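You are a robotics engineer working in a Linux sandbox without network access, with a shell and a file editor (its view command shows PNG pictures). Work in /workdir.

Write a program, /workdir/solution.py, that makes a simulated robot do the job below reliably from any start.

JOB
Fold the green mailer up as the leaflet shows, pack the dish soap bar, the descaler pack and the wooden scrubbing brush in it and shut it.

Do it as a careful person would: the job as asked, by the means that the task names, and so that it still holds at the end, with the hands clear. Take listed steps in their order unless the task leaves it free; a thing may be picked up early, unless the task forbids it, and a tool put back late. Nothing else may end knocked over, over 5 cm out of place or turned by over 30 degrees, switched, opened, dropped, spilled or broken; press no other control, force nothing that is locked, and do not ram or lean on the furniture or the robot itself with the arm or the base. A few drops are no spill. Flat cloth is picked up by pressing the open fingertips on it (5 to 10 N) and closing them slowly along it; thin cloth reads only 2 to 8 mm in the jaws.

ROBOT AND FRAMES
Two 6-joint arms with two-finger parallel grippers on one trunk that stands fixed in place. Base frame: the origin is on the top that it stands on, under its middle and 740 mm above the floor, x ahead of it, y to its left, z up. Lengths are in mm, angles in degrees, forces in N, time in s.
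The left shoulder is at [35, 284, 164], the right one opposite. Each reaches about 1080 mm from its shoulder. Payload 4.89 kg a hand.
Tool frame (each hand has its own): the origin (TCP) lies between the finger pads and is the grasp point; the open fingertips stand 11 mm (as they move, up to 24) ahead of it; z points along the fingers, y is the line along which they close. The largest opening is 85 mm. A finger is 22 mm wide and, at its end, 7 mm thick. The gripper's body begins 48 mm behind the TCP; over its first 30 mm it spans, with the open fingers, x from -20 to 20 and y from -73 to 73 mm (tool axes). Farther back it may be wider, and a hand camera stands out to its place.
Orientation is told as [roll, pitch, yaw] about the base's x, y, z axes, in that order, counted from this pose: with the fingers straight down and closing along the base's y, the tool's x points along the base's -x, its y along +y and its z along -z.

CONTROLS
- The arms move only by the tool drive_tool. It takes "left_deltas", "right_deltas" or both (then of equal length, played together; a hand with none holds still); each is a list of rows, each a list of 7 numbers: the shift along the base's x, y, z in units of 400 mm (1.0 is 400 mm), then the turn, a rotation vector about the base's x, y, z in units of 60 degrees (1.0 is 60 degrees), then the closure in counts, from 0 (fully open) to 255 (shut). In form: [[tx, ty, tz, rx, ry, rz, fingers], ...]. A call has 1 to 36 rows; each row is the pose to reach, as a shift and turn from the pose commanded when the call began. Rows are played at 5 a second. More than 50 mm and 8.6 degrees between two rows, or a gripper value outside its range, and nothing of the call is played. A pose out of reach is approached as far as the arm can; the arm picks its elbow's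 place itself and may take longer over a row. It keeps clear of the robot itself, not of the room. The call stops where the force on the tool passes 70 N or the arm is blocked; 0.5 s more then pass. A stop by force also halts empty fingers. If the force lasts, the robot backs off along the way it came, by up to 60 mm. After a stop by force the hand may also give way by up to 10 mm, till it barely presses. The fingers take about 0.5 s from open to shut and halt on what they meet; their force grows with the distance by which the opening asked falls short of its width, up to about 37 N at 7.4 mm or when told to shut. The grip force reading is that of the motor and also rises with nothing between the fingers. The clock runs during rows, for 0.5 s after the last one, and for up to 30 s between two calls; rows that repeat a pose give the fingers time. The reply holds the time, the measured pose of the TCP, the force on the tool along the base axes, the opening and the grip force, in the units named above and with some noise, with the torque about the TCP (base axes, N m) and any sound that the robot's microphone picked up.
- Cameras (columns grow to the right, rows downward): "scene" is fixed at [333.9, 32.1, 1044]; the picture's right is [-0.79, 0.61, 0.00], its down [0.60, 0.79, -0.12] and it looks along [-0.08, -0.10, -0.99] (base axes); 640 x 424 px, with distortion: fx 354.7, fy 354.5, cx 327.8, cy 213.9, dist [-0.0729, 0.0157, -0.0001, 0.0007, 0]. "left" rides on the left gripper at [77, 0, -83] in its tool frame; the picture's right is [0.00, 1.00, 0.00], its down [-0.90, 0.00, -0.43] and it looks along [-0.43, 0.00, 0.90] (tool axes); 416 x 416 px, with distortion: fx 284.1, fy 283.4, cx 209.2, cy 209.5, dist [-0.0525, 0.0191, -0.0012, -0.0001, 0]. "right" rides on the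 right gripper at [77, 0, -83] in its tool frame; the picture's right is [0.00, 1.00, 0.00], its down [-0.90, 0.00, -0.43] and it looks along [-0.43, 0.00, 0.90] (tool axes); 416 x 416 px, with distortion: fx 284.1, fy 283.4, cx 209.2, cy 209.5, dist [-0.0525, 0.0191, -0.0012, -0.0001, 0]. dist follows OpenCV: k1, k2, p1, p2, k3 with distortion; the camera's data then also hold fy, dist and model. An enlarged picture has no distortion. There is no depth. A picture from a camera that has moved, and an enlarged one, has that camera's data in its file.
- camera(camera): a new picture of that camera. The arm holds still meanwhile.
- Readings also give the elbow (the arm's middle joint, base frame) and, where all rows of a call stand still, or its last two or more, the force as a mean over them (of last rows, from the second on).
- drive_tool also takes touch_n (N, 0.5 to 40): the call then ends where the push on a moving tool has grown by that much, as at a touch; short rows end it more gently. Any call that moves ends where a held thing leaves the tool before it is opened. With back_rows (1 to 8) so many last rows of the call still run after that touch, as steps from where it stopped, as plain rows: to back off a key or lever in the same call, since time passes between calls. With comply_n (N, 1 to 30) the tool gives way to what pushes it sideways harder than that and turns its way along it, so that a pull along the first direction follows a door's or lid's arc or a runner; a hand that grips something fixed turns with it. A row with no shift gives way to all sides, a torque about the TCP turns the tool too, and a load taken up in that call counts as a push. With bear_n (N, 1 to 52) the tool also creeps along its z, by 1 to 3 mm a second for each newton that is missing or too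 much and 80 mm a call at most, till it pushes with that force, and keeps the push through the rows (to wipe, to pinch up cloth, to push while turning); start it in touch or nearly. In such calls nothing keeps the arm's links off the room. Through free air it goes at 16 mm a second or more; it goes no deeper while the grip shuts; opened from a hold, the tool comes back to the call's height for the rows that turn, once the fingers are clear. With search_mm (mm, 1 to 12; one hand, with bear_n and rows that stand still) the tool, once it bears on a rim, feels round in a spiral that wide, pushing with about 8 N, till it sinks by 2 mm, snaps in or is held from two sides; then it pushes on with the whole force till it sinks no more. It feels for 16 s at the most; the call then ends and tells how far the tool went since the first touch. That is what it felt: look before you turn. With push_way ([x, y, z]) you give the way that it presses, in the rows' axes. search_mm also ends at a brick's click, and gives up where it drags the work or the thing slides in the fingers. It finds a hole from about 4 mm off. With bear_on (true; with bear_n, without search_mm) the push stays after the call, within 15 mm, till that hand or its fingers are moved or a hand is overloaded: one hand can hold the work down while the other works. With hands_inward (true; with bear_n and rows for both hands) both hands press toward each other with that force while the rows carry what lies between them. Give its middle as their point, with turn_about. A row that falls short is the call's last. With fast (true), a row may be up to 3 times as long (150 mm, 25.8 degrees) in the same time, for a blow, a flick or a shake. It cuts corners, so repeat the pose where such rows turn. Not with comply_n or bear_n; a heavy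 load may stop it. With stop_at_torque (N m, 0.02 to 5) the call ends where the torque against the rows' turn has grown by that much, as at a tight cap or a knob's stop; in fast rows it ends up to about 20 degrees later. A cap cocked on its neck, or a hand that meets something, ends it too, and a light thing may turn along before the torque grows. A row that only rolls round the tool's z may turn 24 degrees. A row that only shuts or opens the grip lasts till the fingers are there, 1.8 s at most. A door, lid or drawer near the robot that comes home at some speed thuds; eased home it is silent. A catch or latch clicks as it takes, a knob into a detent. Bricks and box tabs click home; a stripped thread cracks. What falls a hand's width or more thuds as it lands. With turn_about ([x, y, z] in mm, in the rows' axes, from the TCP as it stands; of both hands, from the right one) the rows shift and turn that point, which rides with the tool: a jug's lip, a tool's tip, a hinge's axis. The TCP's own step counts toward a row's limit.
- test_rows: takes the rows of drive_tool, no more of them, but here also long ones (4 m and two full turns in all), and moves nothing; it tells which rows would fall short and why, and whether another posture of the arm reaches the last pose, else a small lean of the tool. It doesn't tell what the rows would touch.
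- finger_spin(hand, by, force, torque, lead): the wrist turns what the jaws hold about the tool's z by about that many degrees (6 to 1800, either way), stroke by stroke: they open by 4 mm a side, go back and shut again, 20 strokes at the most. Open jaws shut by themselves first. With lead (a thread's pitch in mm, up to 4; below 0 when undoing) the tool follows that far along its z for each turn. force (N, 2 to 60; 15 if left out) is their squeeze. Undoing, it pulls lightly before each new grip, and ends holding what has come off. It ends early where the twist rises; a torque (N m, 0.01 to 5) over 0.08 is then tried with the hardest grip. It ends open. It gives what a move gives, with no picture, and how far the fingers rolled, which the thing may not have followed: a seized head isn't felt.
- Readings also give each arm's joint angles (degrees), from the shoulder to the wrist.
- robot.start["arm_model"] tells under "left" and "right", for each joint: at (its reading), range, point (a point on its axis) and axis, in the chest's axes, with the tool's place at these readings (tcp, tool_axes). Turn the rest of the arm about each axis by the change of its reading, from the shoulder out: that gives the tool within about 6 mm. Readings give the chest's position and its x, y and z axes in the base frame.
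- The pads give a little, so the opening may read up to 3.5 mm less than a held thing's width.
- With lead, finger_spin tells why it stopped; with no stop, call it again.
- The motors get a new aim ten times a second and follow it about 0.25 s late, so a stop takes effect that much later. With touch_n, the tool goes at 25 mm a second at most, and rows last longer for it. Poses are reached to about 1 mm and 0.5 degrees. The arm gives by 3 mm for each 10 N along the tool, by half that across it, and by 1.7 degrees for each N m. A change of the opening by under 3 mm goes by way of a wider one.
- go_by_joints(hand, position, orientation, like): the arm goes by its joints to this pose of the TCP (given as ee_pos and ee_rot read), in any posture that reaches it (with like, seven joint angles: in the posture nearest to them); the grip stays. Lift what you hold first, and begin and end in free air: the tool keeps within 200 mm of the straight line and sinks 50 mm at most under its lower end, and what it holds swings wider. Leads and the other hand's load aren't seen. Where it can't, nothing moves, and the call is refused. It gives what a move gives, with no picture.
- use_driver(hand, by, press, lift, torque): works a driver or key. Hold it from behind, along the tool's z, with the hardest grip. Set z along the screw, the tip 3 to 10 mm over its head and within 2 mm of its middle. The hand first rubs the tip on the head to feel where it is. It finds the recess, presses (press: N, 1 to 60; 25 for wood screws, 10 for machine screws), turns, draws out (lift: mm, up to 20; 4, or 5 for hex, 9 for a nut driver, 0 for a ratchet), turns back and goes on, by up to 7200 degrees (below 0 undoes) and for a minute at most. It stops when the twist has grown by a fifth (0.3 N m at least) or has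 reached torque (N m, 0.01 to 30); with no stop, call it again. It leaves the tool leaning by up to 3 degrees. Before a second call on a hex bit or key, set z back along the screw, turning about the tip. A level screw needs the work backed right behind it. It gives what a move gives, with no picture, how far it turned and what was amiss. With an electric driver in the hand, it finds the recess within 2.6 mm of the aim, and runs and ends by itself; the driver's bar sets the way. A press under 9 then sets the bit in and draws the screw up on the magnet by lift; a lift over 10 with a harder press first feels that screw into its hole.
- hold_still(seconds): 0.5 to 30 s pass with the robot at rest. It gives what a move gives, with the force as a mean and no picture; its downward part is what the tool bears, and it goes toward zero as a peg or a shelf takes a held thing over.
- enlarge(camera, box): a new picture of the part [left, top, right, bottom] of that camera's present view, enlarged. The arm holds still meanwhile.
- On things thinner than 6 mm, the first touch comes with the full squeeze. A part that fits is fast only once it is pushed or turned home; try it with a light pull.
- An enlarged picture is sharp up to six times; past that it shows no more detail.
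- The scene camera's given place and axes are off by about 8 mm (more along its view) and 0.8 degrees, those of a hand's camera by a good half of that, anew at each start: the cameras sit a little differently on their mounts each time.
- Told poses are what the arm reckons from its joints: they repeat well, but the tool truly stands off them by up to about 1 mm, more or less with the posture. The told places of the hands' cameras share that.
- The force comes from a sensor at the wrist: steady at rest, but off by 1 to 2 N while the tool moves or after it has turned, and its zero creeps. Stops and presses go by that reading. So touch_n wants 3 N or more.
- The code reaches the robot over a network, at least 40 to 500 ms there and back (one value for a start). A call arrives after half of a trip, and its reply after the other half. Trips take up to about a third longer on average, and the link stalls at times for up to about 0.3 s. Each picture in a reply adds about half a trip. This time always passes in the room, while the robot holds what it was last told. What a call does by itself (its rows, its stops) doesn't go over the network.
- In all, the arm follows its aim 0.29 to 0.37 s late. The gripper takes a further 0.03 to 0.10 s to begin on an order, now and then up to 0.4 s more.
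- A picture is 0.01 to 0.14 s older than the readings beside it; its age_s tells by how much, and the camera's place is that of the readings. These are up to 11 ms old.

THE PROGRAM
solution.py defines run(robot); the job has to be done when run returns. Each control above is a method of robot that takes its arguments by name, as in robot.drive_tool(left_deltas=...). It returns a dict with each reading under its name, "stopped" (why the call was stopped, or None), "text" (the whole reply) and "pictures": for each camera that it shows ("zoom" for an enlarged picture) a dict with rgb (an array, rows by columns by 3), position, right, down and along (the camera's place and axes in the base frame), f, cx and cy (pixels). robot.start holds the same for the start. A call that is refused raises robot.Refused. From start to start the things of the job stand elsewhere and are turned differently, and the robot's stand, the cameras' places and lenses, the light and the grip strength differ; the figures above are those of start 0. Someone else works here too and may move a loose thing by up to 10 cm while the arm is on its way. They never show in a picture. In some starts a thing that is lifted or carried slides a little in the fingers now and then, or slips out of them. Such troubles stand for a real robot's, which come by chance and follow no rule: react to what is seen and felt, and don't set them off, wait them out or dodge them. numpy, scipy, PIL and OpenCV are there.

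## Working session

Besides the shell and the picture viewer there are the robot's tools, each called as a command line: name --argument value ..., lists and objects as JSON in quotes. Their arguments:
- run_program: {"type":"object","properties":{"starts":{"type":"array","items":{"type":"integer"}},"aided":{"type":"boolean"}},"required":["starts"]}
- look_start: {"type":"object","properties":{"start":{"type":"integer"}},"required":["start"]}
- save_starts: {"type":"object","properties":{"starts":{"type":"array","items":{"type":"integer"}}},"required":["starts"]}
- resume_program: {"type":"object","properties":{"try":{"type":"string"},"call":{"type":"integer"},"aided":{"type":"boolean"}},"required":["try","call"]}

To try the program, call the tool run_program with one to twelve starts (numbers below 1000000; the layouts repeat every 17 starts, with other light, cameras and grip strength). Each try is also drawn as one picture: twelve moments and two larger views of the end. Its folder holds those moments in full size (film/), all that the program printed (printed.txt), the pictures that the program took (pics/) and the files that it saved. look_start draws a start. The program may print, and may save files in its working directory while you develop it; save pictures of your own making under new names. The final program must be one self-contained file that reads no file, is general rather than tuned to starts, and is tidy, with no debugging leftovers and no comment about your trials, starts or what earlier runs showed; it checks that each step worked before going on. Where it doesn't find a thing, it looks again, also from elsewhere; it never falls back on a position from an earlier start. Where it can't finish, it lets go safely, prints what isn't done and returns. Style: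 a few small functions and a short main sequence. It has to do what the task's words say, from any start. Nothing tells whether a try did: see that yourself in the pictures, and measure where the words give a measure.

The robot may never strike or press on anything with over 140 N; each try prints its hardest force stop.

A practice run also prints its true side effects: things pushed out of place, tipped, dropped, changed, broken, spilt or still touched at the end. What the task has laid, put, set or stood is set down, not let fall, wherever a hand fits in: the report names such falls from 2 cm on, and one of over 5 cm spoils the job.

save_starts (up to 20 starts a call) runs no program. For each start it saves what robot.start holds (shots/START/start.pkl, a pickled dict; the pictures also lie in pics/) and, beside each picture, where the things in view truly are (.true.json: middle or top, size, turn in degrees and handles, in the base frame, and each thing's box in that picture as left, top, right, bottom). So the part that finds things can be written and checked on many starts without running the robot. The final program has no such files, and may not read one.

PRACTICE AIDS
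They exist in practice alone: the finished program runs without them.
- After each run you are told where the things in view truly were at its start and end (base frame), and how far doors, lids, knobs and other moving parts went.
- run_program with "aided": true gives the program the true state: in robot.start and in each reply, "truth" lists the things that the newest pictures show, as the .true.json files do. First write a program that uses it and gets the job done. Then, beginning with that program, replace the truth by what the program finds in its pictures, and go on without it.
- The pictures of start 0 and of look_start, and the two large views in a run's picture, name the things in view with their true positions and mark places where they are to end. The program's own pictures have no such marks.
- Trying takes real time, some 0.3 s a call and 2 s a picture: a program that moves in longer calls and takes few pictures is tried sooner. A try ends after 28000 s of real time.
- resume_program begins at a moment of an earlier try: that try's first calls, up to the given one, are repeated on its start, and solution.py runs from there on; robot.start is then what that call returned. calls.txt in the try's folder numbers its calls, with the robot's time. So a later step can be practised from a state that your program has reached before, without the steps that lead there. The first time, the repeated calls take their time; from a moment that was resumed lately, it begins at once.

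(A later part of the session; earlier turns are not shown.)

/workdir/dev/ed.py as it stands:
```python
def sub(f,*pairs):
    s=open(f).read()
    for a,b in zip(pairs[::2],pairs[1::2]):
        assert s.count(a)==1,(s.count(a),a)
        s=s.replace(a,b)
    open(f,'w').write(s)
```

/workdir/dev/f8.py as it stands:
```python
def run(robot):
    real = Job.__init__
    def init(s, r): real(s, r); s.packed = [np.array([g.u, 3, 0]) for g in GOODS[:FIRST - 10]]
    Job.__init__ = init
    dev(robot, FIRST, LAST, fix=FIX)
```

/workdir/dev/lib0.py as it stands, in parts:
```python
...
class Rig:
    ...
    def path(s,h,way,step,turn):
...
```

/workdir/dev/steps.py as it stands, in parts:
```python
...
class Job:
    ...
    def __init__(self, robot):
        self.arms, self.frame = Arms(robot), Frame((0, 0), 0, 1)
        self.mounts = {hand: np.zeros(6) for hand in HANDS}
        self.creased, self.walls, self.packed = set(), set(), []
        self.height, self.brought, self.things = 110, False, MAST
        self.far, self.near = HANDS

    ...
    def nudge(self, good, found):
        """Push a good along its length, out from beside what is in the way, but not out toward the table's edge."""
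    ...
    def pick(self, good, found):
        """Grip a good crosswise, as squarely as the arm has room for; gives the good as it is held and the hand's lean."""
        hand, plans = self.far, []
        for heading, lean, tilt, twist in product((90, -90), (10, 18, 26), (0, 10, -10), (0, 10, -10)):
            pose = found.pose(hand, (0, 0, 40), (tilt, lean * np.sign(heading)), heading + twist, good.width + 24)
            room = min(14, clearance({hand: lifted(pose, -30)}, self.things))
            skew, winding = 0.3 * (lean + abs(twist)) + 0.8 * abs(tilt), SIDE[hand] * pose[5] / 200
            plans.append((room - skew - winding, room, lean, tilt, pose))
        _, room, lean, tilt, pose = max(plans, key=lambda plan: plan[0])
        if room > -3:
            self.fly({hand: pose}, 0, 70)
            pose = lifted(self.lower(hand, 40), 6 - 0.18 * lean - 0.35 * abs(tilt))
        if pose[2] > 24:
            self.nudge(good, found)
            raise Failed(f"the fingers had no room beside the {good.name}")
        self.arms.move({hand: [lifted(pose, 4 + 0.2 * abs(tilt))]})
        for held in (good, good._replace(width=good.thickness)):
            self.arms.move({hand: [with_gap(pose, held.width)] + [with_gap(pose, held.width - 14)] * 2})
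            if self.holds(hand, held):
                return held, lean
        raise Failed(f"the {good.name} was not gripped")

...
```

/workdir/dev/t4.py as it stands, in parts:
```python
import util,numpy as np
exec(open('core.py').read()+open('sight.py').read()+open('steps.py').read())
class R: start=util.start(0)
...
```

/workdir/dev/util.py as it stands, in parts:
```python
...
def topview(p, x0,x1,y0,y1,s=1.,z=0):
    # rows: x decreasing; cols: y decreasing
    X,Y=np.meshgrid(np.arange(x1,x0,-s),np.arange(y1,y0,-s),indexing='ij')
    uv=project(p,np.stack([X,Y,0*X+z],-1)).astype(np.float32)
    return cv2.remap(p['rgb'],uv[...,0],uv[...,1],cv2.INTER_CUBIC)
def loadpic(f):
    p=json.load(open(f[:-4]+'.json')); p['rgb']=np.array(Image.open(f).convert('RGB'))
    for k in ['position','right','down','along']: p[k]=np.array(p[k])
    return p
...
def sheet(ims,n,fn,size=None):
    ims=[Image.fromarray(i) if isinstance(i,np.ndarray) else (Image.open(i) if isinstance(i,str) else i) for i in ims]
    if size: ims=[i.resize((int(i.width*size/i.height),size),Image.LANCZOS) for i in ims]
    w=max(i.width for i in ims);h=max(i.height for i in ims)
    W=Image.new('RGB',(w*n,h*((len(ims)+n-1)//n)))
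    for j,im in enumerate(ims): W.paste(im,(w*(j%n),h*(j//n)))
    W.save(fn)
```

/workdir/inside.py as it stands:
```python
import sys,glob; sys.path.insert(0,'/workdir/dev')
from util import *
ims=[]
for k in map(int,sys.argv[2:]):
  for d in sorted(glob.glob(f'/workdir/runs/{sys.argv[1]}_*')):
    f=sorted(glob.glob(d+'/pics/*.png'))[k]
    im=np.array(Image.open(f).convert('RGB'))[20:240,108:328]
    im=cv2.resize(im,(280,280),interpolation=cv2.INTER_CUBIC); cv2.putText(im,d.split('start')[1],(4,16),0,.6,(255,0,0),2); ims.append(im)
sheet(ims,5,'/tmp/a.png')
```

run_program --starts '[238357,250410,262464,274522,286578,298633,310687,322742,334797,346849]'

```text
start 238357: the program ran to its end; ended at 788 s after 274 calls; force stops 0; side effects: none; picture: runs/057_start238357/film.png
truly, at the start (base frame, mm): green mailer middle [260.0, -187.0, 2.0], turned 123.0 degrees; dish soap bar middle [246.0, 117.0, 18.0], turned -16.0 degrees; green mailer inside top [257.0, -189.0, 3.0], turned 123.0 degrees; descaler pack middle [293.0, 253.0, 18.0], turned -21.0 degrees; wooden scrubbing brush middle [269.0, 185.0, 19.0], turned -22.0 degrees; green mailer left front ear middle [402.0, -239.0, 2.0], turned to -0.0 degrees (shut 90.0, open 0.0); green mailer left inner wall middle [370.0, -353.0, 2.0], turned to 0.0 degrees (shut 90.0, open 0.0); green mailer left wall top middle [351.0, -324.0, 2.0], turned to 0.0 degrees (shut 90.0, open 0.0); green mailer left outer wall middle [332.0, -295.0, 2.0], turned to -0.0 degrees (shut 90.0, open 0.0); green mailer front wall middle [336.0, -137.0, 2.0], turned to 0.0 degrees (shut 90.0, open 0.0)
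truly, at the end (base frame, mm): green mailer middle [232.0, -96.0, 2.0], turned 88.0 degrees; bread board middle [269.0, 185.0, 5.0], turned -19.0 degrees; green mailer left wall top middle [229.0, -191.0, 64.0], turned to 93.6 degrees (shut 90.0, open 0.0); green mailer left front ear middle [262.0, -192.0, 32.0], turned to 89.5 degrees (shut 90.0, open 0.0); green mailer left outer wall middle [229.0, -195.0, 33.0], turned to 89.6 degrees (shut 90.0, open 0.0); green mailer left lid wing middle [229.0, -183.0, 39.0], turned to 89.0 degrees (shut 90.0, open 0.0); green mailer left inner wall middle [229.0, -187.0, 33.0], turned to 85.7 degrees (shut 90.0, open 0.0); green mailer right wall top middle [236.0, -1.0, 64.0], turned to 92.4 degrees (shut 90.0, open 0.0); green mailer front wall middle [292.0, -98.0, 33.0], turned to 88.4 degrees (shut 90.0, open 0.0); green mailer tuck flap middle [289.0, -98.0, 32.0], turned to 88.5 degrees (shut 90.0, open 0.0); green mailer lid middle [232.0, -96.0, 62.0], turned to 91.1 degrees (shut 90.0, open 0.0); green mailer right outer wall middle [236.0, 2.0, 33.0], turned to 89.6 degrees (shut 90.0, open 0.0); green mailer right lid wing middle [235.0, -9.0, 39.0], turned to 89.0 degrees (shut 90.0, open 0.0); green mailer right inner wall middle [236.0, -5.0, 33.0], turned to 87.0 degrees (shut 90.0, open 0.0); green mailer back wall middle [174.0, -94.0, 33.0], turned to 91.2 degrees (shut 90.0, open 0.0)
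truly, parts that move: green mailer left front ear turns from 90 (shut) to 0 (open) degrees: -0 at the start, -20.1 to 162.6 on the way, 89.5 at the end; green mailer left inner wall turns from 90 (shut) to 0 (open) degrees: 0 at the start, 0 to 108.7 on the way, 85.7 at the end; green mailer left wall top turns from 90 (shut) to 0 (open) degrees: 0 at the start, 0 to 98.9 on the way, 93.6 at the end; green mailer left outer wall turns from 90 (shut) to 0 (open) degrees: -0 at the start, -0 to 90.5 on the way, 89.6 at the end; green mailer front wall turns from 90 (shut) to 0 (open) degrees: 0 at the start, 0 to 143.6 on the way, 88.4 at the end; green mailer left back ear turns from 90 (shut) to 0 (open) degrees: 0 at the start, -1.2 to 159.8 on the way, 89.5 at the end; green mailer back wall turns from 90 (shut) to 0 (open) degrees: -0 at the start, -0.1 to 139.2 on the way, 91.2 at the end; green mailer lid turns from 90 (shut) to 0 (open) degrees: -0 at the start, -8.2 to 91.1 on the way, 91.1 at the end
Trying again: the wooden scrubbing brush slipped out.
The mailer is folded, packed and shut.

start 250410: the program ran to its end; ended at 740 s after 263 calls; force stops 0; side effects: none; picture: runs/057_start250410/film.png
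truly, at the start (base frame, mm): green mailer middle [260.0, -187.0, 2.0], turned 123.0 degrees; dish soap bar middle [246.0, 117.0, 18.0], turned -16.0 degrees; green mailer inside top [257.0, -189.0, 3.0], turned 123.0 degrees; descaler pack middle [293.0, 253.0, 18.0], turned -21.0 degrees; wooden scrubbing brush middle [269.0, 185.0, 19.0], turned -22.0 degrees; green mailer left front ear middle [402.0, -239.0, 2.0], turned to -0.0 degrees (shut 90.0, open 0.0); green mailer left wall top middle [351.0, -324.0, 2.0], turned to 0.0 degrees (shut 90.0, open 0.0); green mailer front wall middle [336.0, -137.0, 2.0], turned to 0.0 degrees (shut 90.0, open 0.0); green mailer left inner wall middle [370.0, -353.0, 2.0], turned to 0.0 degrees (shut 90.0, open 0.0); green mailer left outer wall middle [332.0, -295.0, 2.0], turned to -0.0 degrees (shut 90.0, open 0.0); green mailer left back ear middle [253.0, -337.0, 2.0], turned to 0.0 degrees (shut 90.0, open 0.0); green mailer right front ear middle [268.0, -37.0, 2.0], turned to -0.0 degrees (shut 90.0, open 0.0); green mailer back wall middle [185.0, -237.0, 2.0], turned to -0.0 degrees (shut 90.0, open 0.0); bread board middle [269.0, 185.0, 5.0], turned -19.0 degrees; green mailer right outer wall middle [189.0, -78.0, 2.0], turned to -0.0 degrees (shut 90.0, open 0.0)
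truly, at the end (base frame, mm): bread board middle [269.0, 185.0, 5.0], turned -19.0 degrees; green mailer left wall top middle [228.0, -190.0, 64.0], turned to 92.8 degrees (shut 90.0, open 0.0); green mailer left outer wall middle [228.0, -193.0, 33.0], turned to 89.6 degrees (shut 90.0, open 0.0); green mailer left lid wing middle [227.0, -182.0, 39.0], turned to 89.0 degrees (shut 90.0, open 0.0); green mailer left inner wall middle [228.0, -186.0, 33.0], turned to 86.5 degrees (shut 90.0, open 0.0); green mailer right wall top middle [234.0, 1.0, 64.0], turned to 93.4 degrees (shut 90.0, open 0.0); green mailer front wall middle [290.0, -97.0, 33.0], turned to 89.0 degrees (shut 90.0, open 0.0); green mailer tuck flap middle [287.0, -96.0, 32.0], turned to 88.5 degrees (shut 90.0, open 0.0); green mailer lid middle [231.0, -95.0, 62.0], turned to 91.1 degrees (shut 90.0, open 0.0); green mailer right outer wall middle [234.0, 4.0, 33.0], turned to 89.6 degrees (shut 90.0, open 0.0); green mailer right lid wing middle [233.0, -7.0, 39.0], turned to 89.0 degrees (shut 90.0, open 0.0); green mailer right inner wall middle [234.0, -3.0, 33.0], turned to 85.9 degrees (shut 90.0, open 0.0); green mailer back wall middle [173.0, -93.0, 33.0], turned to 91.2 degrees (shut 90.0, open 0.0)
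truly, parts that move: green mailer left front ear turns from 90 (shut) to 0 (open) degrees: -0 at the start, -18.8 to 163.5 on the way, 89.5 at the end; green mailer left wall top turns from 90 (shut) to 0 (open) degrees: 0 at the start, 0 to 95.2 on the way, 92.8 at the end; green mailer front wall turns from 90 (shut) to 0 (open) degrees: 0 at the start, 0 to 143.2 on the way, 89 at the end; green mailer left inner wall turns from 90 (shut) to 0 (open) degrees: 0 at the start, 0 to 109.3 on the way, 86.5 at the end; green mailer left outer wall turns from 90 (shut) to 0 (open) degrees: -0 at the start, -0 to 90.5 on the way, 89.6 at the end; green mailer left back ear turns from 90 (shut) to 0 (open) degrees: 0 at the start, -1 to 157.3 on the way, 89.5 at the end; green mailer right front ear turns from 90 (shut) to 0 (open) degrees: -0 at the start, -18.8 to 162 on the way, 89.5 at the end; green mailer back wall turns from 90 (shut) to 0 (open) degrees: -0 at the start, -0.1 to 138.8 on the way, 91.2 at the end
The mailer is folded, packed and shut.

start 262464: the program ran to its end; ended at 800 s after 259 calls; force stops 0; side effects: none; picture: runs/057_start262464/film.png
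truly, at the start (base frame, mm): green mailer middle [309.0, -147.0, 2.0], turned 57.0 degrees; dish soap bar middle [213.0, 258.0, 18.0], turned -134.0 degrees; green mailer inside top [306.0, -145.0, 3.0], turned 57.0 degrees; descaler pack middle [312.0, 153.0, 18.0], turned -139.0 degrees; wooden scrubbing brush middle [263.0, 206.0, 19.0], turned -140.0 degrees; green mailer right front ear middle [449.0, -93.0, 2.0], turned to -0.0 degrees (shut 90.0, open 0.0); green mailer front wall middle [385.0, -196.0, 2.0], turned to 0.0 degrees (shut 90.0, open 0.0); green mailer right outer wall middle [379.0, -37.0, 2.0], turned to -0.0 degrees (shut 90.0, open 0.0); green mailer right wall top middle [398.0, -8.0, 2.0], turned to 0.0 degrees (shut 90.0, open 0.0); green mailer right inner wall middle [416.0, 21.0, 2.0], turned to 0.0 degrees (shut 90.0, open 0.0); bread board middle [263.0, 206.0, 5.0], turned -137.0 degrees; green mailer left front ear middle [319.0, -297.0, 2.0], turned to -0.0 degrees (shut 90.0, open 0.0); green mailer right back ear middle [299.0, 3.0, 2.0], turned to 0.0 degrees (shut 90.0, open 0.0); green mailer left outer wall middle [239.0, -256.0, 2.0], turned to -0.0 degrees (shut 90.0, open 0.0); green mailer back wall middle [233.0, -98.0, 2.0], turned to -0.0 degrees (shut 90.0, open 0.0)
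truly, at the end (base frame, mm): bread board middle [263.0, 206.0, 5.0], turned -137.0 degrees; green mailer left wall top middle [229.0, -191.0, 64.0], turned to 93.7 degrees (shut 90.0, open 0.0); green mailer left outer wall middle [229.0, -194.0, 33.0], turned to 89.6 degrees (shut 90.0, open 0.0); green mailer left lid wing middle [228.0, -183.0, 39.0], turned to 88.4 degrees (shut 90.0, open 0.0); green mailer left inner wall middle [229.0, -187.0, 33.0], turned to 86.3 degrees (shut 90.0, open 0.0); green mailer right wall top middle [234.0, 0.0, 64.0], turned to 92.1 degrees (shut 90.0, open 0.0); green mailer front wall middle [291.0, -97.0, 33.0], turned to 89.1 degrees (shut 90.0, open 0.0); green mailer tuck flap middle [288.0, -97.0, 32.0], turned to 88.5 degrees (shut 90.0, open 0.0); green mailer lid middle [231.0, -95.0, 62.0], turned to 91.1 degrees (shut 90.0, open 0.0); green mailer right outer wall middle [235.0, 3.0, 33.0], turned to 89.6 degrees (shut 90.0, open 0.0); green mailer right lid wing middle [234.0, -8.0, 39.0], turned to 89.0 degrees (shut 90.0, open 0.0); green mailer right inner wall middle [234.0, -4.0, 33.0], turned to 87.2 degrees (shut 90.0, open 0.0); green mailer back wall middle [173.0, -94.0, 33.0], turned to 91.2 degrees (shut 90.0, open 0.0)
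truly, parts that move: green mailer right front ear turns from 90 (shut) to 0 (open) degrees: -0 at the start, -20.8 to 159.6 on the way, 89.5 at the end; green mailer front wall turns from 90 (shut) to 0 (open) degrees: 0 at the start, 0 to 143.9 on the way, 89.1 at the end; green mailer right outer wall turns from 90 (shut) to 0 (open) degrees: -0 at the start, -0.2 to 90.5 on the way, 89.6 at the end; green mailer right wall top turns from 90 (shut) to 0 (open) degrees: 0 at the start, 0 to 94.9 on the way, 92.1 at the end; green mailer right inner wall turns from 90 (shut) to 0 (open) degrees: 0 at the start, 0 to 108.4 on the way, 87.2 at the end; green mailer left front ear turns from 90 (shut) to 0 (open) degrees: -0 at the start, -20.8 to 161.8 on the way, 89.5 at the end; green mailer right back ear turns from 90 (shut) to 0 (open) degrees: 0 at the start, -7.1 to 160.1 on the way, 89.5 at the end; green mailer left outer wall turns from 90 (shut) to 0 (open) degrees: -0 at the start, -0 to 90.7 on the way, 89.6 at the end
The mailer is folded, packed and shut.

start 274522: the program ran to its end; ended at 718 s after 259 calls; force stops 0; side effects: none; picture: runs/057_start274522/film.png
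truly, at the start (base frame, mm): green mailer middle [179.0, -128.0, 2.0], turned 124.0 degrees; dish soap bar middle [348.0, 272.0, 18.0], turned 87.0 degrees; green mailer inside top [176.0, -130.0, 3.0], turned 124.0 degrees; descaler pack middle [205.0, 287.0, 18.0], turned 82.0 degrees; wooden scrubbing brush middle [277.0, 280.0, 19.0], turned 81.0 degrees; green mailer left front ear middle [321.0, -179.0, 2.0], turned to -0.0 degrees (shut 90.0, open 0.0); green mailer front wall middle [254.0, -78.0, 2.0], turned to 0.0 degrees (shut 90.0, open 0.0); bread board middle [277.0, 280.0, 5.0], turned 84.0 degrees; green mailer left wall top middle [271.0, -265.0, 2.0], turned to 0.0 degrees (shut 90.0, open 0.0); green mailer left outer wall middle [252.0, -236.0, 2.0], turned to -0.0 degrees (shut 90.0, open 0.0); green mailer left inner wall middle [290.0, -293.0, 2.0], turned to 0.0 degrees (shut 90.0, open 0.0)
truly, at the end (base frame, mm): green mailer left wall top middle [229.0, -191.0, 64.0], turned to 93.5 degrees (shut 90.0, open 0.0); bread board middle [277.0, 280.0, 5.0], turned 84.0 degrees; green mailer left outer wall middle [229.0, -194.0, 33.0], turned to 89.6 degrees (shut 90.0, open 0.0); green mailer left lid wing middle [229.0, -183.0, 39.0], turned to 88.6 degrees (shut 90.0, open 0.0); green mailer left inner wall middle [230.0, -187.0, 33.0], turned to 86.2 degrees (shut 90.0, open 0.0); green mailer right wall top middle [234.0, -1.0, 64.0], turned to 91.9 degrees (shut 90.0, open 0.0); green mailer front wall middle [291.0, -97.0, 33.0], turned to 89.1 degrees (shut 90.0, open 0.0); green mailer tuck flap middle [288.0, -97.0, 32.0], turned to 88.5 degrees (shut 90.0, open 0.0); green mailer lid middle [232.0, -96.0, 62.0], turned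 to 91.1 degrees (shut 90.0, open 0.0); green mailer right outer wall middle [234.0, 3.0, 33.0], turned to 89.6 degrees (shut 90.0, open 0.0); green mailer right lid wing middle [234.0, -8.0, 39.0], turned to 89.0 degrees (shut 90.0, open 0.0); green mailer right inner wall middle [234.0, -4.0, 33.0], turned to 87.5 degrees (shut 90.0, open 0.0); green mailer back wall middle [174.0, -94.0, 33.0], turned to 91.2 degrees (shut 90.0, open 0.0)
truly, parts that move: green mailer left front ear turns from 90 (shut) to 0 (open) degrees: -0 at the start, -20.9 to 161.8 on the way, 89.5 at the end; green mailer front wall turns from 90 (shut) to 0 (open) degrees: 0 at the start, 0 to 143.9 on the way, 89.1 at the end; green mailer left wall top turns from 90 (shut) to 0 (open) degrees: 0 at the start, 0 to 95.7 on the way, 93.5 at the end; green mailer left outer wall turns from 90 (shut) to 0 (open) degrees: -0 at the start, -0 to 90.8 on the way, 89.6 at the end; green mailer left inner wall turns from 90 (shut) to 0 (open) degrees: 0 at the start, 0 to 109.4 on the way, 86.2 at the end; green mailer right outer wall turns from 90 (shut) to 0 (open) degrees: -0 at the start, -0.2 to 90.5 on the way, 89.6 at the end; green mailer back wall turns from 90 (shut) to 0 (open) degrees: -0 at the start, -0.1 to 138.6 on the way, 91.2 at the end; green mailer right back ear turns from 90 (shut) to 0 (open) degrees: 0 at the start, -6 to 159.6 on the way, 89.5 at the end
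The mailer is folded, packed and shut.

start 286578: the program ran to its end; ended at 723 s after 258 calls; force stops 0; side effects: none; picture: runs/057_start286578/film.png
truly, at the start (base frame, mm): green mailer middle [177.0, -123.0, 2.0], turned 128.0 degrees; dish soap bar middle [208.0, 160.0, 18.0], turned -53.0 degrees; green mailer inside top [174.0, -125.0, 3.0], turned 128.0 degrees; descaler pack middle [328.0, 240.0, 18.0], turned -58.0 degrees; wooden scrubbing brush middle [268.0, 200.0, 19.0], turned -59.0 degrees; green mailer left front ear middle [322.0, -165.0, 2.0], turned to -0.0 degrees (shut 90.0, open 0.0); green mailer front wall middle [249.0, -68.0, 2.0], turned to 0.0 degrees (shut 90.0, open 0.0); green mailer left inner wall middle [299.0, -281.0, 2.0], turned to 0.0 degrees (shut 90.0, open 0.0); green mailer left wall top middle [278.0, -254.0, 2.0], turned to 0.0 degrees (shut 90.0, open 0.0); green mailer left outer wall middle [256.0, -226.0, 2.0], turned to -0.0 degrees (shut 90.0, open 0.0)
truly, at the end (base frame, mm): bread board middle [268.0, 200.0, 5.0], turned -56.0 degrees; green mailer left wall top middle [229.0, -191.0, 64.0], turned to 94.4 degrees (shut 90.0, open 0.0); green mailer left front ear middle [262.0, -192.0, 32.0], turned to 89.5 degrees (shut 90.0, open 0.0); green mailer left outer wall middle [229.0, -194.0, 33.0], turned to 89.6 degrees (shut 90.0, open 0.0); green mailer left lid wing middle [228.0, -183.0, 39.0], turned to 88.1 degrees (shut 90.0, open 0.0); green mailer left inner wall middle [229.0, -187.0, 33.0], turned to 85.8 degrees (shut 90.0, open 0.0); green mailer right wall top middle [234.0, 0.0, 64.0], turned to 92.5 degrees (shut 90.0, open 0.0); green mailer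 front wall middle [291.0, -97.0, 33.0], turned to 88.9 degrees (shut 90.0, open 0.0); green mailer tuck flap middle [288.0, -97.0, 32.0], turned to 88.7 degrees (shut 90.0, open 0.0); green mailer right outer wall middle [234.0, 3.0, 33.0], turned to 89.6 degrees (shut 90.0, open 0.0); green mailer lid middle [231.0, -95.0, 62.0], turned to 90.9 degrees (shut 90.0, open 0.0); green mailer right lid wing middle [234.0, -8.0, 39.0], turned to 89.0 degrees (shut 90.0, open 0.0); green mailer right inner wall middle [234.0, -4.0, 33.0], turned to 86.8 degrees (shut 90.0, open 0.0); green mailer back wall middle [173.0, -94.0, 33.0], turned to 91.2 degrees (shut 90.0, open 0.0)
truly, parts that move: green mailer left front ear turns from 90 (shut) to 0 (open) degrees: -0 at the start, -19.5 to 161.4 on the way, 89.5 at the end; green mailer front wall turns from 90 (shut) to 0 (open) degrees: 0 at the start, 0 to 143.4 on the way, 88.9 at the end; green mailer left inner wall turns from 90 (shut) to 0 (open) degrees: 0 at the start, 0 to 103.3 on the way, 85.8 at the end; green mailer left wall top turns from 90 (shut) to 0 (open) degrees: 0 at the start, 0 to 98.1 on the way, 94.4 at the end; green mailer left outer wall turns from 90 (shut) to 0 (open) degrees: -0 at the start, -0 to 90.4 on the way, 89.6 at the end; green mailer back wall turns from 90 (shut) to 0 (open) degrees: -0 at the start, -0.1 to 139.3 on the way, 91.2 at the end; green mailer right outer wall turns from 90 (shut) to 0 (open) degrees: -0 at the start, -0.2 to 90.5 on the way, 89.6 at the end; green mailer left back ear turns from 90 (shut) to 0 (open) degrees: 0 at the start, -1.1 to 161.3 on the way, 89.5 at the end
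The mailer is folded, packed and shut.

start 298633: the program ran to its end; ended at 756 s after 274 calls; force stops 0; side effects: none; picture: runs/057_start298633/film.png
truly, at the start (base frame, mm): green mailer middle [180.0, -98.0, 2.0], turned 111.0 degrees; dish soap bar middle [262.0, 300.0, 18.0], turned 171.0 degrees; green mailer inside top [176.0, -99.0, 3.0], turned 111.0 degrees; descaler pack middle [232.0, 159.0, 18.0], turned 166.0 degrees; wooden scrubbing brush middle [247.0, 230.0, 19.0], turned 165.0 degrees; green mailer left front ear middle [306.0, -180.0, 2.0], turned to -0.0 degrees (shut 90.0, open 0.0); green mailer front wall middle [264.0, -66.0, 2.0], turned to 0.0 degrees (shut 90.0, open 0.0); bread board middle [247.0, 230.0, 5.0], turned 168.0 degrees
truly, at the end (base frame, mm): green mailer left wall top middle [229.0, -189.0, 64.0], turned to 92.8 degrees (shut 90.0, open 0.0); bread board middle [247.0, 230.0, 5.0], turned 168.0 degrees; green mailer left outer wall middle [229.0, -192.0, 33.0], turned to 89.6 degrees (shut 90.0, open 0.0); green mailer left lid wing middle [229.0, -181.0, 39.0], turned to 89.0 degrees (shut 90.0, open 0.0); green mailer left inner wall middle [229.0, -185.0, 33.0], turned to 86.5 degrees (shut 90.0, open 0.0); green mailer right wall top middle [236.0, 1.0, 64.0], turned to 91.8 degrees (shut 90.0, open 0.0); green mailer front wall middle [292.0, -96.0, 33.0], turned to 88.7 degrees (shut 90.0, open 0.0); green mailer tuck flap middle [289.0, -96.0, 32.0], turned to 88.5 degrees (shut 90.0, open 0.0); green mailer right outer wall middle [236.0, 5.0, 33.0], turned to 89.6 degrees (shut 90.0, open 0.0); green mailer lid middle [233.0, -94.0, 62.0], turned to 91.1 degrees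 (shut 90.0, open 0.0); green mailer right lid wing middle [235.0, -6.0, 39.0], turned to 89.0 degrees (shut 90.0, open 0.0); green mailer right inner wall middle [236.0, -2.0, 33.0], turned to 87.6 degrees (shut 90.0, open 0.0); green mailer back wall middle [174.0, -92.0, 33.0], turned to 91.2 degrees (shut 90.0, open 0.0)
truly, parts that move: green mailer left front ear turns from 90 (shut) to 0 (open) degrees: -0 at the start, -18.9 to 160.8 on the way, 89.5 at the end; green mailer front wall turns from 90 (shut) to 0 (open) degrees: 0 at the start, 0 to 143.2 on the way, 88.7 at the end; green mailer left inner wall turns from 90 (shut) to 0 (open) degrees: 0 at the start, 0 to 109 on the way, 86.5 at the end; green mailer left wall top turns from 90 (shut) to 0 (open) degrees: 0 at the start, 0 to 96.1 on the way, 92.8 at the end; green mailer left outer wall turns from 90 (shut) to 0 (open) degrees: -0 at the start, -0 to 90.4 on the way, 89.6 at the end; green mailer back wall turns from 90 (shut) to 0 (open) degrees: -0 at the start, -0.1 to 139.2 on the way, 91.2 at the end; green mailer right outer wall turns from 90 (shut) to 0 (open) degrees: -0 at the start, -0.2 to 90.5 on the way, 89.6 at the end; green mailer right back ear turns from 90 (shut) to 0 (open) degrees: 0 at the start, -6.8 to 160.5 on the way, 89.5 at the end
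Trying again: the fingers had no room beside the wooden scrubbing brush.
The mailer is folded, packed and shut.

start 310687: the program ran to its end; ended at 801 s after 260 calls; force stops 0; side effects: none; picture: runs/057_start310687/film.png
truly, at the start (base frame, mm): green mailer middle [218.0, -169.0, 2.0], turned 56.0 degrees; dish soap bar middle [268.0, 202.0, 18.0], turned 59.0 degrees; green mailer inside top [215.0, -166.0, 3.0], turned 56.0 degrees; descaler pack middle [149.0, 283.0, 18.0], turned 54.0 degrees; wooden scrubbing brush middle [209.0, 243.0, 19.0], turned 53.0 degrees; green mailer right front ear middle [360.0, -117.0, 2.0], turned to -0.0 degrees (shut 90.0, open 0.0); green mailer front wall middle [293.0, -219.0, 2.0], turned to 0.0 degrees (shut 90.0, open 0.0); green mailer right inner wall middle [329.0, -3.0, 2.0], turned to 0.0 degrees (shut 90.0, open 0.0); green mailer right wall top middle [310.0, -31.0, 2.0], turned to -0.0 degrees (shut 90.0, open 0.0); green mailer right outer wall middle [290.0, -60.0, 2.0], turned to -0.0 degrees (shut 90.0, open 0.0)
truly, at the end (base frame, mm): green mailer left wall top middle [229.0, -190.0, 64.0], turned to 93.3 degrees (shut 90.0, open 0.0); green mailer left lid wing middle [229.0, -183.0, 39.0], turned to 88.7 degrees (shut 90.0, open 0.0); green mailer left outer wall middle [229.0, -194.0, 33.0], turned to 89.6 degrees (shut 90.0, open 0.0); green mailer left inner wall middle [229.0, -187.0, 33.0], turned to 86.3 degrees (shut 90.0, open 0.0); green mailer right wall top middle [234.0, 0.0, 64.0], turned to 92.5 degrees (shut 90.0, open 0.0); bread board middle [209.0, 243.0, 5.0], turned 56.0 degrees; green mailer front wall middle [291.0, -97.0, 33.0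], turned to 88.6 degrees (shut 90.0, open 0.0); green mailer tuck flap middle [288.0, -97.0, 33.0], turned to 89.1 degrees (shut 90.0, open 0.0); green mailer lid middle [231.0, -95.0, 63.0], turned to 90.5 degrees (shut 90.0, open 0.0); green mailer right outer wall middle [234.0, 3.0, 33.0], turned to 89.6 degrees (shut 90.0, open 0.0); green mailer right lid wing middle [233.0, -8.0, 39.0], turned to 89.0 degrees (shut 90.0, open 0.0); green mailer right inner wall middle [234.0, -4.0, 33.0], turned to 86.8 degrees (shut 90.0, open 0.0); green mailer back wall middle [173.0, -94.0, 33.0], turned to 91.2 degrees (shut 90.0, open 0.0)
truly, parts that move: green mailer right front ear turns from 90 (shut) to 0 (open) degrees: -0 at the start, -21.4 to 159.8 on the way, 89.5 at the end; green mailer front wall turns from 90 (shut) to 0 (open) degrees: 0 at the start, 0 to 144.1 on the way, 88.6 at the end; green mailer right inner wall turns from 90 (shut) to 0 (open) degrees: 0 at the start, 0 to 108.5 on the way, 86.8 at the end; green mailer right wall top turns from 90 (shut) to 0 (open) degrees: -0 at the start, -0 to 97.8 on the way, 92.5 at the end; green mailer right outer wall turns from 90 (shut) to 0 (open) degrees: -0 at the start, -0.2 to 90.5 on the way, 89.6 at the end; green mailer left front ear turns from 90 (shut) to 0 (open) degrees: -0 at the start, -21.4 to 161.8 on the way, 89.5 at the end; green mailer back wall turns from 90 (shut) to 0 (open) degrees: -0 at the start, -0.1 to 138.9 on the way, 91.2 at the end; green mailer right back ear turns from 90 (shut) to 0 (open) degrees: 0 at the start, -6.6 to 160.3 on the way, 89.5 at the end
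The mailer is folded, packed and shut.

start 322742: the program ran to its end; ended at 730 s after 263 calls; force stops 0; side effects: none; picture: runs/057_start322742/film.png
truly, at the start (base frame, mm): green mailer middle [279.0, -209.0, 2.0], turned 55.0 degrees; dish soap bar middle [224.0, 119.0, 18.0], turned -76.0 degrees; green mailer inside top [276.0, -207.0, 3.0], turned 55.0 degrees; descaler pack middle [366.0, 145.0, 18.0], turned -81.0 degrees; wooden scrubbing brush middle [295.0, 132.0, 19.0], turned -82.0 degrees; green mailer right front ear middle [422.0, -162.0, 2.0], turned to -0.0 degrees (shut 90.0, open 0.0); green mailer front wall middle [353.0, -261.0, 2.0], turned to 0.0 degrees (shut 90.0, open 0.0); green mailer right outer wall middle [354.0, -103.0, 2.0], turned to -0.0 degrees (shut 90.0, open 0.0); green mailer right wall top middle [374.0, -74.0, 2.0], turned to 0.0 degrees (shut 90.0, open 0.0); green mailer left front ear middle [282.0, -359.0, 2.0], turned to -0.0 degrees (shut 90.0, open 0.0); green mailer right inner wall middle [394.0, -46.0, 2.0], turned to 0.0 degrees (shut 90.0, open 0.0); bread board middle [295.0, 132.0, 5.0], turned -79.0 degrees; green mailer left outer wall middle [204.0, -315.0, 2.0], turned to -0.0 degrees (shut 90.0, open 0.0); green mailer right back ear middle [276.0, -58.0, 2.0], turned to 0.0 degrees (shut 90.0, open 0.0); green mailer back wall middle [205.0, -157.0, 2.0], turned to -0.0 degrees (shut 90.0, open 0.0); green mailer left wall top middle [184.0, -343.0, 2.0], turned to 0.0 degrees (shut 90.0, open 0.0)
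truly, at the end (base frame, mm): bread board middle [292.0, 137.0, 5.0], turned -82.0 degrees; green mailer left wall top middle [228.0, -191.0, 64.0], turned to 93.0 degrees (shut 90.0, open 0.0); green mailer left outer wall middle [228.0, -194.0, 33.0], turned to 89.6 degrees (shut 90.0, open 0.0); green mailer left lid wing middle [228.0, -183.0, 39.0], turned to 89.0 degrees (shut 90.0, open 0.0); green mailer left inner wall middle [228.0, -187.0, 33.0], turned to 86.3 degrees (shut 90.0, open 0.0); green mailer right wall top middle [233.0, -1.0, 64.0], turned to 92.4 degrees (shut 90.0, open 0.0); green mailer front wall middle [290.0, -97.0, 33.0], turned to 89.1 degrees (shut 90.0, open 0.0); green mailer tuck flap middle [287.0, -97.0, 32.0], turned to 88.5 degrees (shut 90.0, open 0.0); green mailer lid middle [230.0, -96.0, 62.0], turned to 91.1 degrees (shut 90.0, open 0.0); green mailer right outer wall middle [233.0, 3.0, 33.0], turned to 89.6 degrees (shut 90.0, open 0.0); green mailer right lid wing middle [232.0, -8.0, 39.0], turned to 89.0 degrees (shut 90.0, open 0.0); green mailer right inner wall middle [233.0, -4.0, 33.0], turned to 86.9 degrees (shut 90.0, open 0.0); green mailer back wall middle [172.0, -94.0, 33.0], turned to 91.2 degrees (shut 90.0, open 0.0)
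truly, parts that move: green mailer right front ear turns from 90 (shut) to 0 (open) degrees: -0 at the start, -20.7 to 160.2 on the way, 89.5 at the end; green mailer front wall turns from 90 (shut) to 0 (open) degrees: 0 at the start, 0 to 143.9 on the way, 89.1 at the end; green mailer right outer wall turns from 90 (shut) to 0 (open) degrees: -0 at the start, -0.2 to 90.5 on the way, 89.6 at the end; green mailer right wall top turns from 90 (shut) to 0 (open) degrees: 0 at the start, 0 to 96 on the way, 92.4 at the end; green mailer left front ear turns from 90 (shut) to 0 (open) degrees: -0 at the start, -20.7 to 162.6 on the way, 89.5 at the end; green mailer right inner wall turns from 90 (shut) to 0 (open) degrees: 0 at the start, -0.1 to 109.2 on the way, 86.9 at the end; green mailer left outer wall turns from 90 (shut) to 0 (open) degrees: -0 at the start, -0 to 90.5 on the way, 89.6 at the end; green mailer right back ear turns from 90 (shut) to 0 (open) degrees: 0 at the start, -6.6 to 158.4 on the way, 89.5 at the end
The mailer is folded, packed and shut.

start 334797: the program ran to its end; ended at 724 s after 262 calls; force stops 0; side effects: none; picture: runs/057_start334797/film.png
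truly, at the start (base frame, mm): green mailer middle [273.0, -128.0, 2.0], turned 81.0 degrees; dish soap bar middle [120.0, 227.0, 18.0], turned -86.0 degrees; green mailer inside top [269.0, -127.0, 3.0], turned 81.0 degrees; descaler pack middle [264.0, 228.0, 18.0], turned -91.0 degrees; wooden scrubbing brush middle [192.0, 227.0, 19.0], turned -92.0 degrees; green mailer right front ear middle [380.0, -22.0, 2.0], turned to -0.0 degrees (shut 90.0, open 0.0); green mailer front wall middle [362.0, -142.0, 2.0], turned to 0.0 degrees (shut 90.0, open 0.0); green mailer right outer wall middle [293.0, 1.0, 2.0], turned to -0.0 degrees (shut 90.0, open 0.0); green mailer right wall top middle [299.0, 35.0, 2.0], turned to 0.0 degrees (shut 90.0, open 0.0); green mailer right inner wall middle [304.0, 69.0, 2.0], turned to 0.0 degrees (shut 90.0, open 0.0); green mailer left front ear middle [342.0, -262.0, 2.0], turned to -0.0 degrees (shut 90.0, open 0.0)
truly, at the end (base frame, mm): green mailer left wall top middle [229.0, -191.0, 64.0], turned to 93.3 degrees (shut 90.0, open 0.0); green mailer left outer wall middle [229.0, -195.0, 33.0], turned to 89.6 degrees (shut 90.0, open 0.0); green mailer left lid wing middle [228.0, -184.0, 39.0], turned to 89.0 degrees (shut 90.0, open 0.0); green mailer left inner wall middle [229.0, -188.0, 33.0], turned to 86.1 degrees (shut 90.0, open 0.0); green mailer right wall top middle [234.0, -1.0, 64.0], turned to 92.4 degrees (shut 90.0, open 0.0); green mailer front wall middle [291.0, -98.0, 33.0], turned to 89.1 degrees (shut 90.0, open 0.0); green mailer tuck flap middle [288.0, -98.0, 32.0], turned to 88.5 degrees (shut 90.0, open 0.0); bread board middle [192.0, 227.0, 5.0], turned -89.0 degrees; green mailer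 lid middle [231.0, -96.0, 62.0], turned to 91.1 degrees (shut 90.0, open 0.0); green mailer right outer wall middle [234.0, 2.0, 33.0], turned to 89.6 degrees (shut 90.0, open 0.0); green mailer right lid wing middle [233.0, -9.0, 39.0], turned to 89.0 degrees (shut 90.0, open 0.0); green mailer right inner wall middle [234.0, -5.0, 33.0], turned to 86.9 degrees (shut 90.0, open 0.0); green mailer back wall middle [173.0, -95.0, 33.0], turned to 91.2 degrees (shut 90.0, open 0.0)
truly, parts that move: green mailer right front ear turns from 90 (shut) to 0 (open) degrees: -0 at the start, -21.2 to 161 on the way, 89.5 at the end; green mailer front wall turns from 90 (shut) to 0 (open) degrees: 0 at the start, 0 to 144.1 on the way, 89.1 at the end; green mailer right outer wall turns from 90 (shut) to 0 (open) degrees: -0 at the start, -0.2 to 90.5 on the way, 89.6 at the end; green mailer right wall top turns from 90 (shut) to 0 (open) degrees: 0 at the start, 0 to 95.4 on the way, 92.4 at the end; green mailer right inner wall turns from 90 (shut) to 0 (open) degrees: 0 at the start, 0 to 108.7 on the way, 86.9 at the end; green mailer left front ear turns from 90 (shut) to 0 (open) degrees: -0 at the start, -21.2 to 163.1 on the way, 89.5 at the end; green mailer left wall top turns from 90 (shut) to 0 (open) degrees: 0 at the start, 0 to 94.9 on the way, 93.3 at the end; green mailer left inner wall turns from 90 (shut) to 0 (open) degrees: 0 at the start, 0 to 109.6 on the way, 86.1 at the end
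The mailer is folded, packed and shut.

start 346849: the program ran to its end; ended at 753 s after 262 calls; force stops 0; side effects: none; picture: runs/057_start346849/film.png
truly, at the start (base frame, mm): green mailer middle [146.0, 243.0, 2.0], turned -110.0 degrees; dish soap bar middle [98.0, -180.0, 18.0], turned -133.0 degrees; green mailer inside top [150.0, 242.0, 3.0], turned -110.0 degrees; descaler pack middle [197.0, -285.0, 18.0], turned -138.0 degrees; wooden scrubbing brush middle [148.0, -233.0, 19.0], turned -139.0 degrees; mailer leaflet middle [551.0, -4.0, 133.0], turned -87.0 degrees; green mailer left lid wing middle [353.0, 285.0, 2.0], turned to 0.0 degrees (shut 90.0, open 0.0); green mailer tuck flap middle [395.0, 153.0, 2.0], turned to -0.0 degrees (shut 90.0, open 0.0); green mailer lid middle [315.0, 182.0, 2.0], turned to -0.0 degrees (shut 90.0, open 0.0); green mailer left back ear middle [272.0, 327.0, 2.0], turned to 0.0 degrees (shut 90.0, open 0.0); green mailer back wall middle [231.0, 212.0, 2.0], turned to -0.0 degrees (shut 90.0, open 0.0); green mailer right lid wing middle [278.0, 78.0, 2.0], turned to 0.0 degrees (shut 90.0, open 0.0); green mailer left wall top middle [203.0, 398.0, 2.0], turned to 0.0 degrees (shut 90.0, open 0.0); green mailer left inner wall middle [215.0, 431.0, 2.0], turned to 0.0 degrees (shut 90.0, open 0.0); green mailer left outer wall middle [191.0, 366.0, 2.0], turned to -0.0 degrees (shut 90.0, open 0.0)
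truly, at the end (base frame, mm): mailer leaflet middle [554.0, -5.0, 133.0], turned -88.0 degrees; green mailer right wall top middle [229.0, 191.0, 64.0], turned to 91.4 degrees (shut 90.0, open 0.0); green mailer right inner wall middle [229.0, 187.0, 33.0], turned to 88.0 degrees (shut 90.0, open 0.0); green mailer left wall top middle [235.0, 0.0, 64.0], turned to 92.4 degrees (shut 90.0, open 0.0); green mailer front wall middle [291.0, 97.0, 33.0], turned to 88.9 degrees (shut 90.0, open 0.0); green mailer tuck flap middle [288.0, 97.0, 32.0], turned to 88.8 degrees (shut 90.0, open 0.0); green mailer lid middle [232.0, 95.0, 63.0], turned to 90.8 degrees (shut 90.0, open 0.0); green mailer left outer wall middle [235.0, -3.0, 33.0], turned to 89.6 degrees (shut 90.0, open 0.0); green mailer left lid wing middle [234.0, 8.0, 39.0], turned to 89.0 degrees (shut 90.0, open 0.0); bread board middle [148.0, -233.0, 5.0], turned -136.0 degrees; green mailer back wall middle [174.0, 94.0, 33.0], turned to 91.2 degrees (shut 90.0, open 0.0)
truly, parts that move: green mailer left lid wing turns from 90 (shut) to 0 (open) degrees: 0 at the start, 0 to 97 on the way, 89 at the end; green mailer tuck flap turns from 90 (shut) to 0 (open) degrees: -0 at the start, -28.9 to 114.7 on the way, 88.8 at the end; green mailer lid turns from 90 (shut) to 0 (open) degrees: -0 at the start, -7.6 to 90.8 on the way, 90.8 at the end; green mailer left back ear turns from 90 (shut) to 0 (open) degrees: 0 at the start, -6.5 to 158.8 on the way, 89.5 at the end; green mailer back wall turns from 90 (shut) to 0 (open) degrees: -0 at the start, -0.1 to 138.8 on the way, 91.2 at the end; green mailer right lid wing turns from 90 (shut) to 0 (open) degrees: 0 at the start, 0 to 96.4 on the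 way, 89 at the end; green mailer left wall top turns from 90 (shut) to 0 (open) degrees: 0 at the start, 0 to 98.5 on the way, 92.4 at the end; green mailer left inner wall turns from 90 (shut) to 0 (open) degrees: 0 at the start, 0 to 108.9 on the way, 86.9 at the end
The mailer is folded, packed and shut.
```

```bash
cd /workdir; md5sum solution.py; python inside.py 057 -2 -1; python - <<'E'
import sys,glob; sys.path.insert(0,'dev')
from util import *
ims=[]
for s in (298633,238357):
    f=sorted(glob.glob(f'runs/057_start{s}/pics/*.png'))
    for i in (-6,-3):
        ims.append(topview(loadpic(f[i]),120,420,30,370,1.,25))
sheet(ims,4,'/tmp/b.png')
E
sed -n 200,226p runs/057_start298633/calls.txt | awk '{printf "%s@%s:%s ",$1,$2,substr($4,1,3)}'
```

```text
a26fe70665ef8558f81176b0e1294abd  solution.py
200@582.2:dri 201@582.2:cam 202@586.5:dri 203@586.6:cam 204@590.0:dri 205@590.0:cam 206@598.4:dri 207@599.9:dri 208@603.6:dri 209@606.2:dri 210@610.7:dri 211@612.8:dri 212@614.6:dri 213@620.1:dri 214@623.6:dri 215@623.6:cam 216@627.3:dri 217@627.3:cam 218@630.6:dri 219@630.7:cam 220@638.4:dri 221@640.8:dri 222@641.7:dri 223@643.4:dri 224@645.8:dri 225@648.3:dri 226@653.0:dri 
```

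View /tmp/a.png

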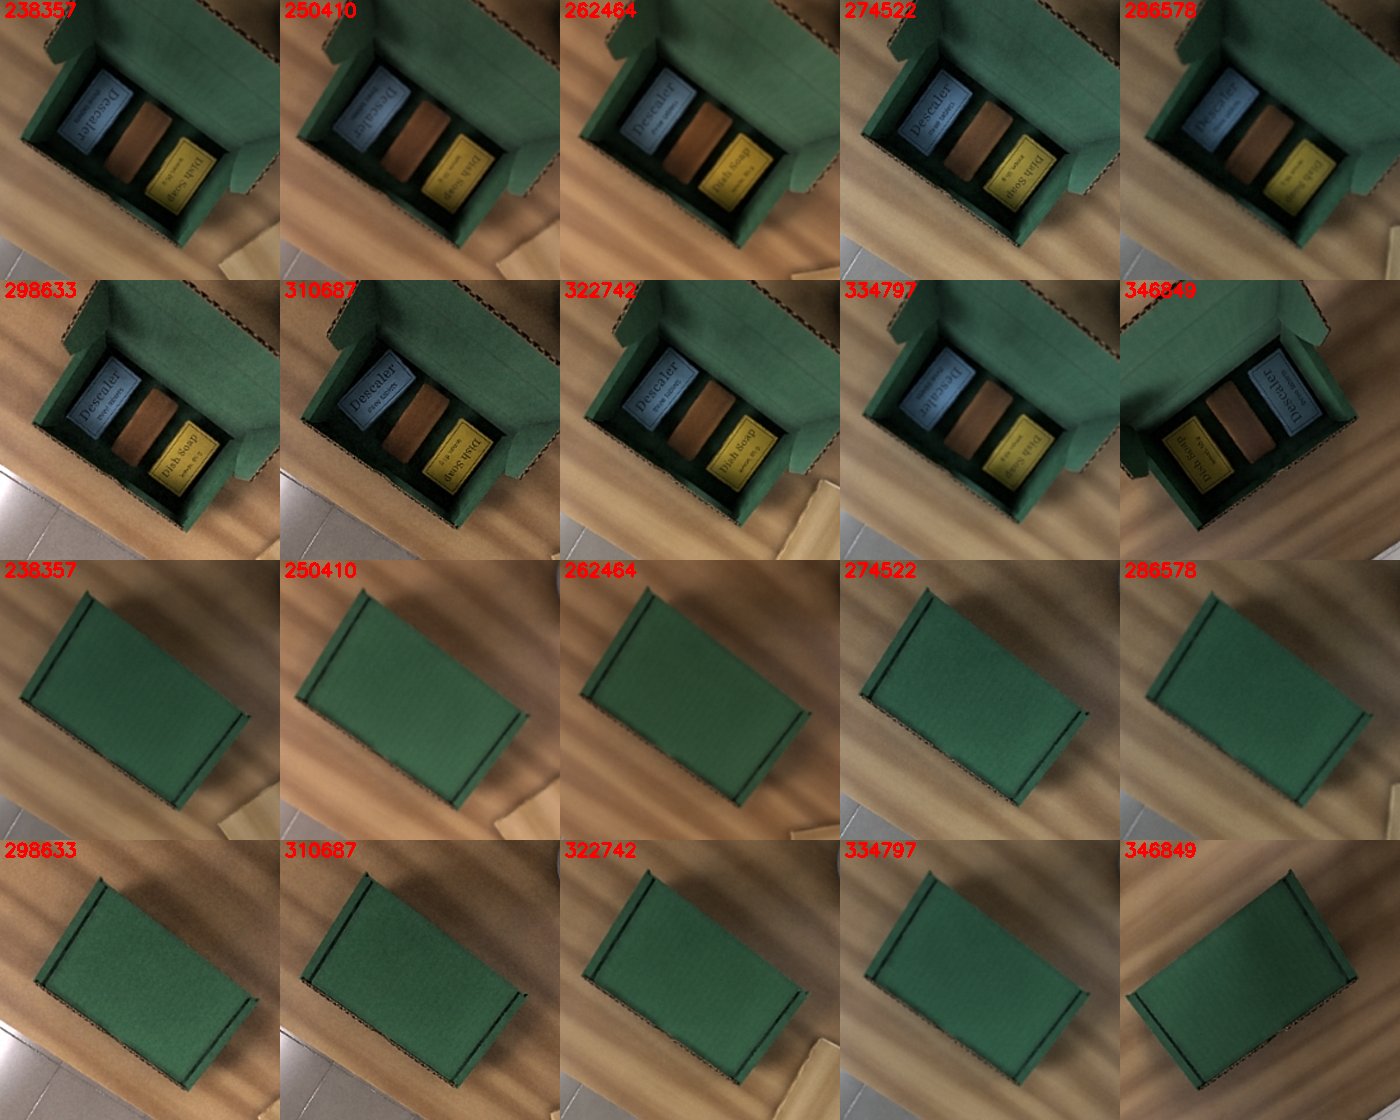

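View /tmp/b.png

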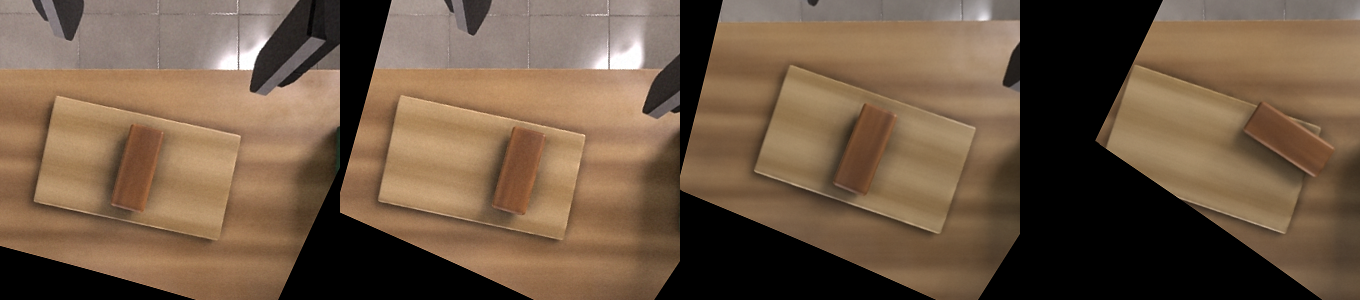

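```bash
cd /workdir/dev; python - <<'E'
from ed import sub
sub('steps.py','self.creased, self.walls, self.packed = set(), set(), []','self.creased, self.walls, self.packed, self.cramped = set(), set(), [], []',
'''            self.nudge(good, found)
            raise''','''            if any(np.linalg.norm(found.origin - place) < 8 for place in self.cramped):
                self.nudge(good, found)
            self.cramped.append(found.origin)
            raise''')
E
cat core.py sight.py steps.py main.py > ../solution_059.bak
cat core.py sight.py steps.py main.py spy.py f8.py > ../solution.py; echo "FIRST, LAST, FIX = 11, 12, [-0.25, 4.12, -1.01, -0.13, -0.21, 0.14]" >> ../solution.py; python -m py_compile ../solution.py
```

```text
(no output)
```

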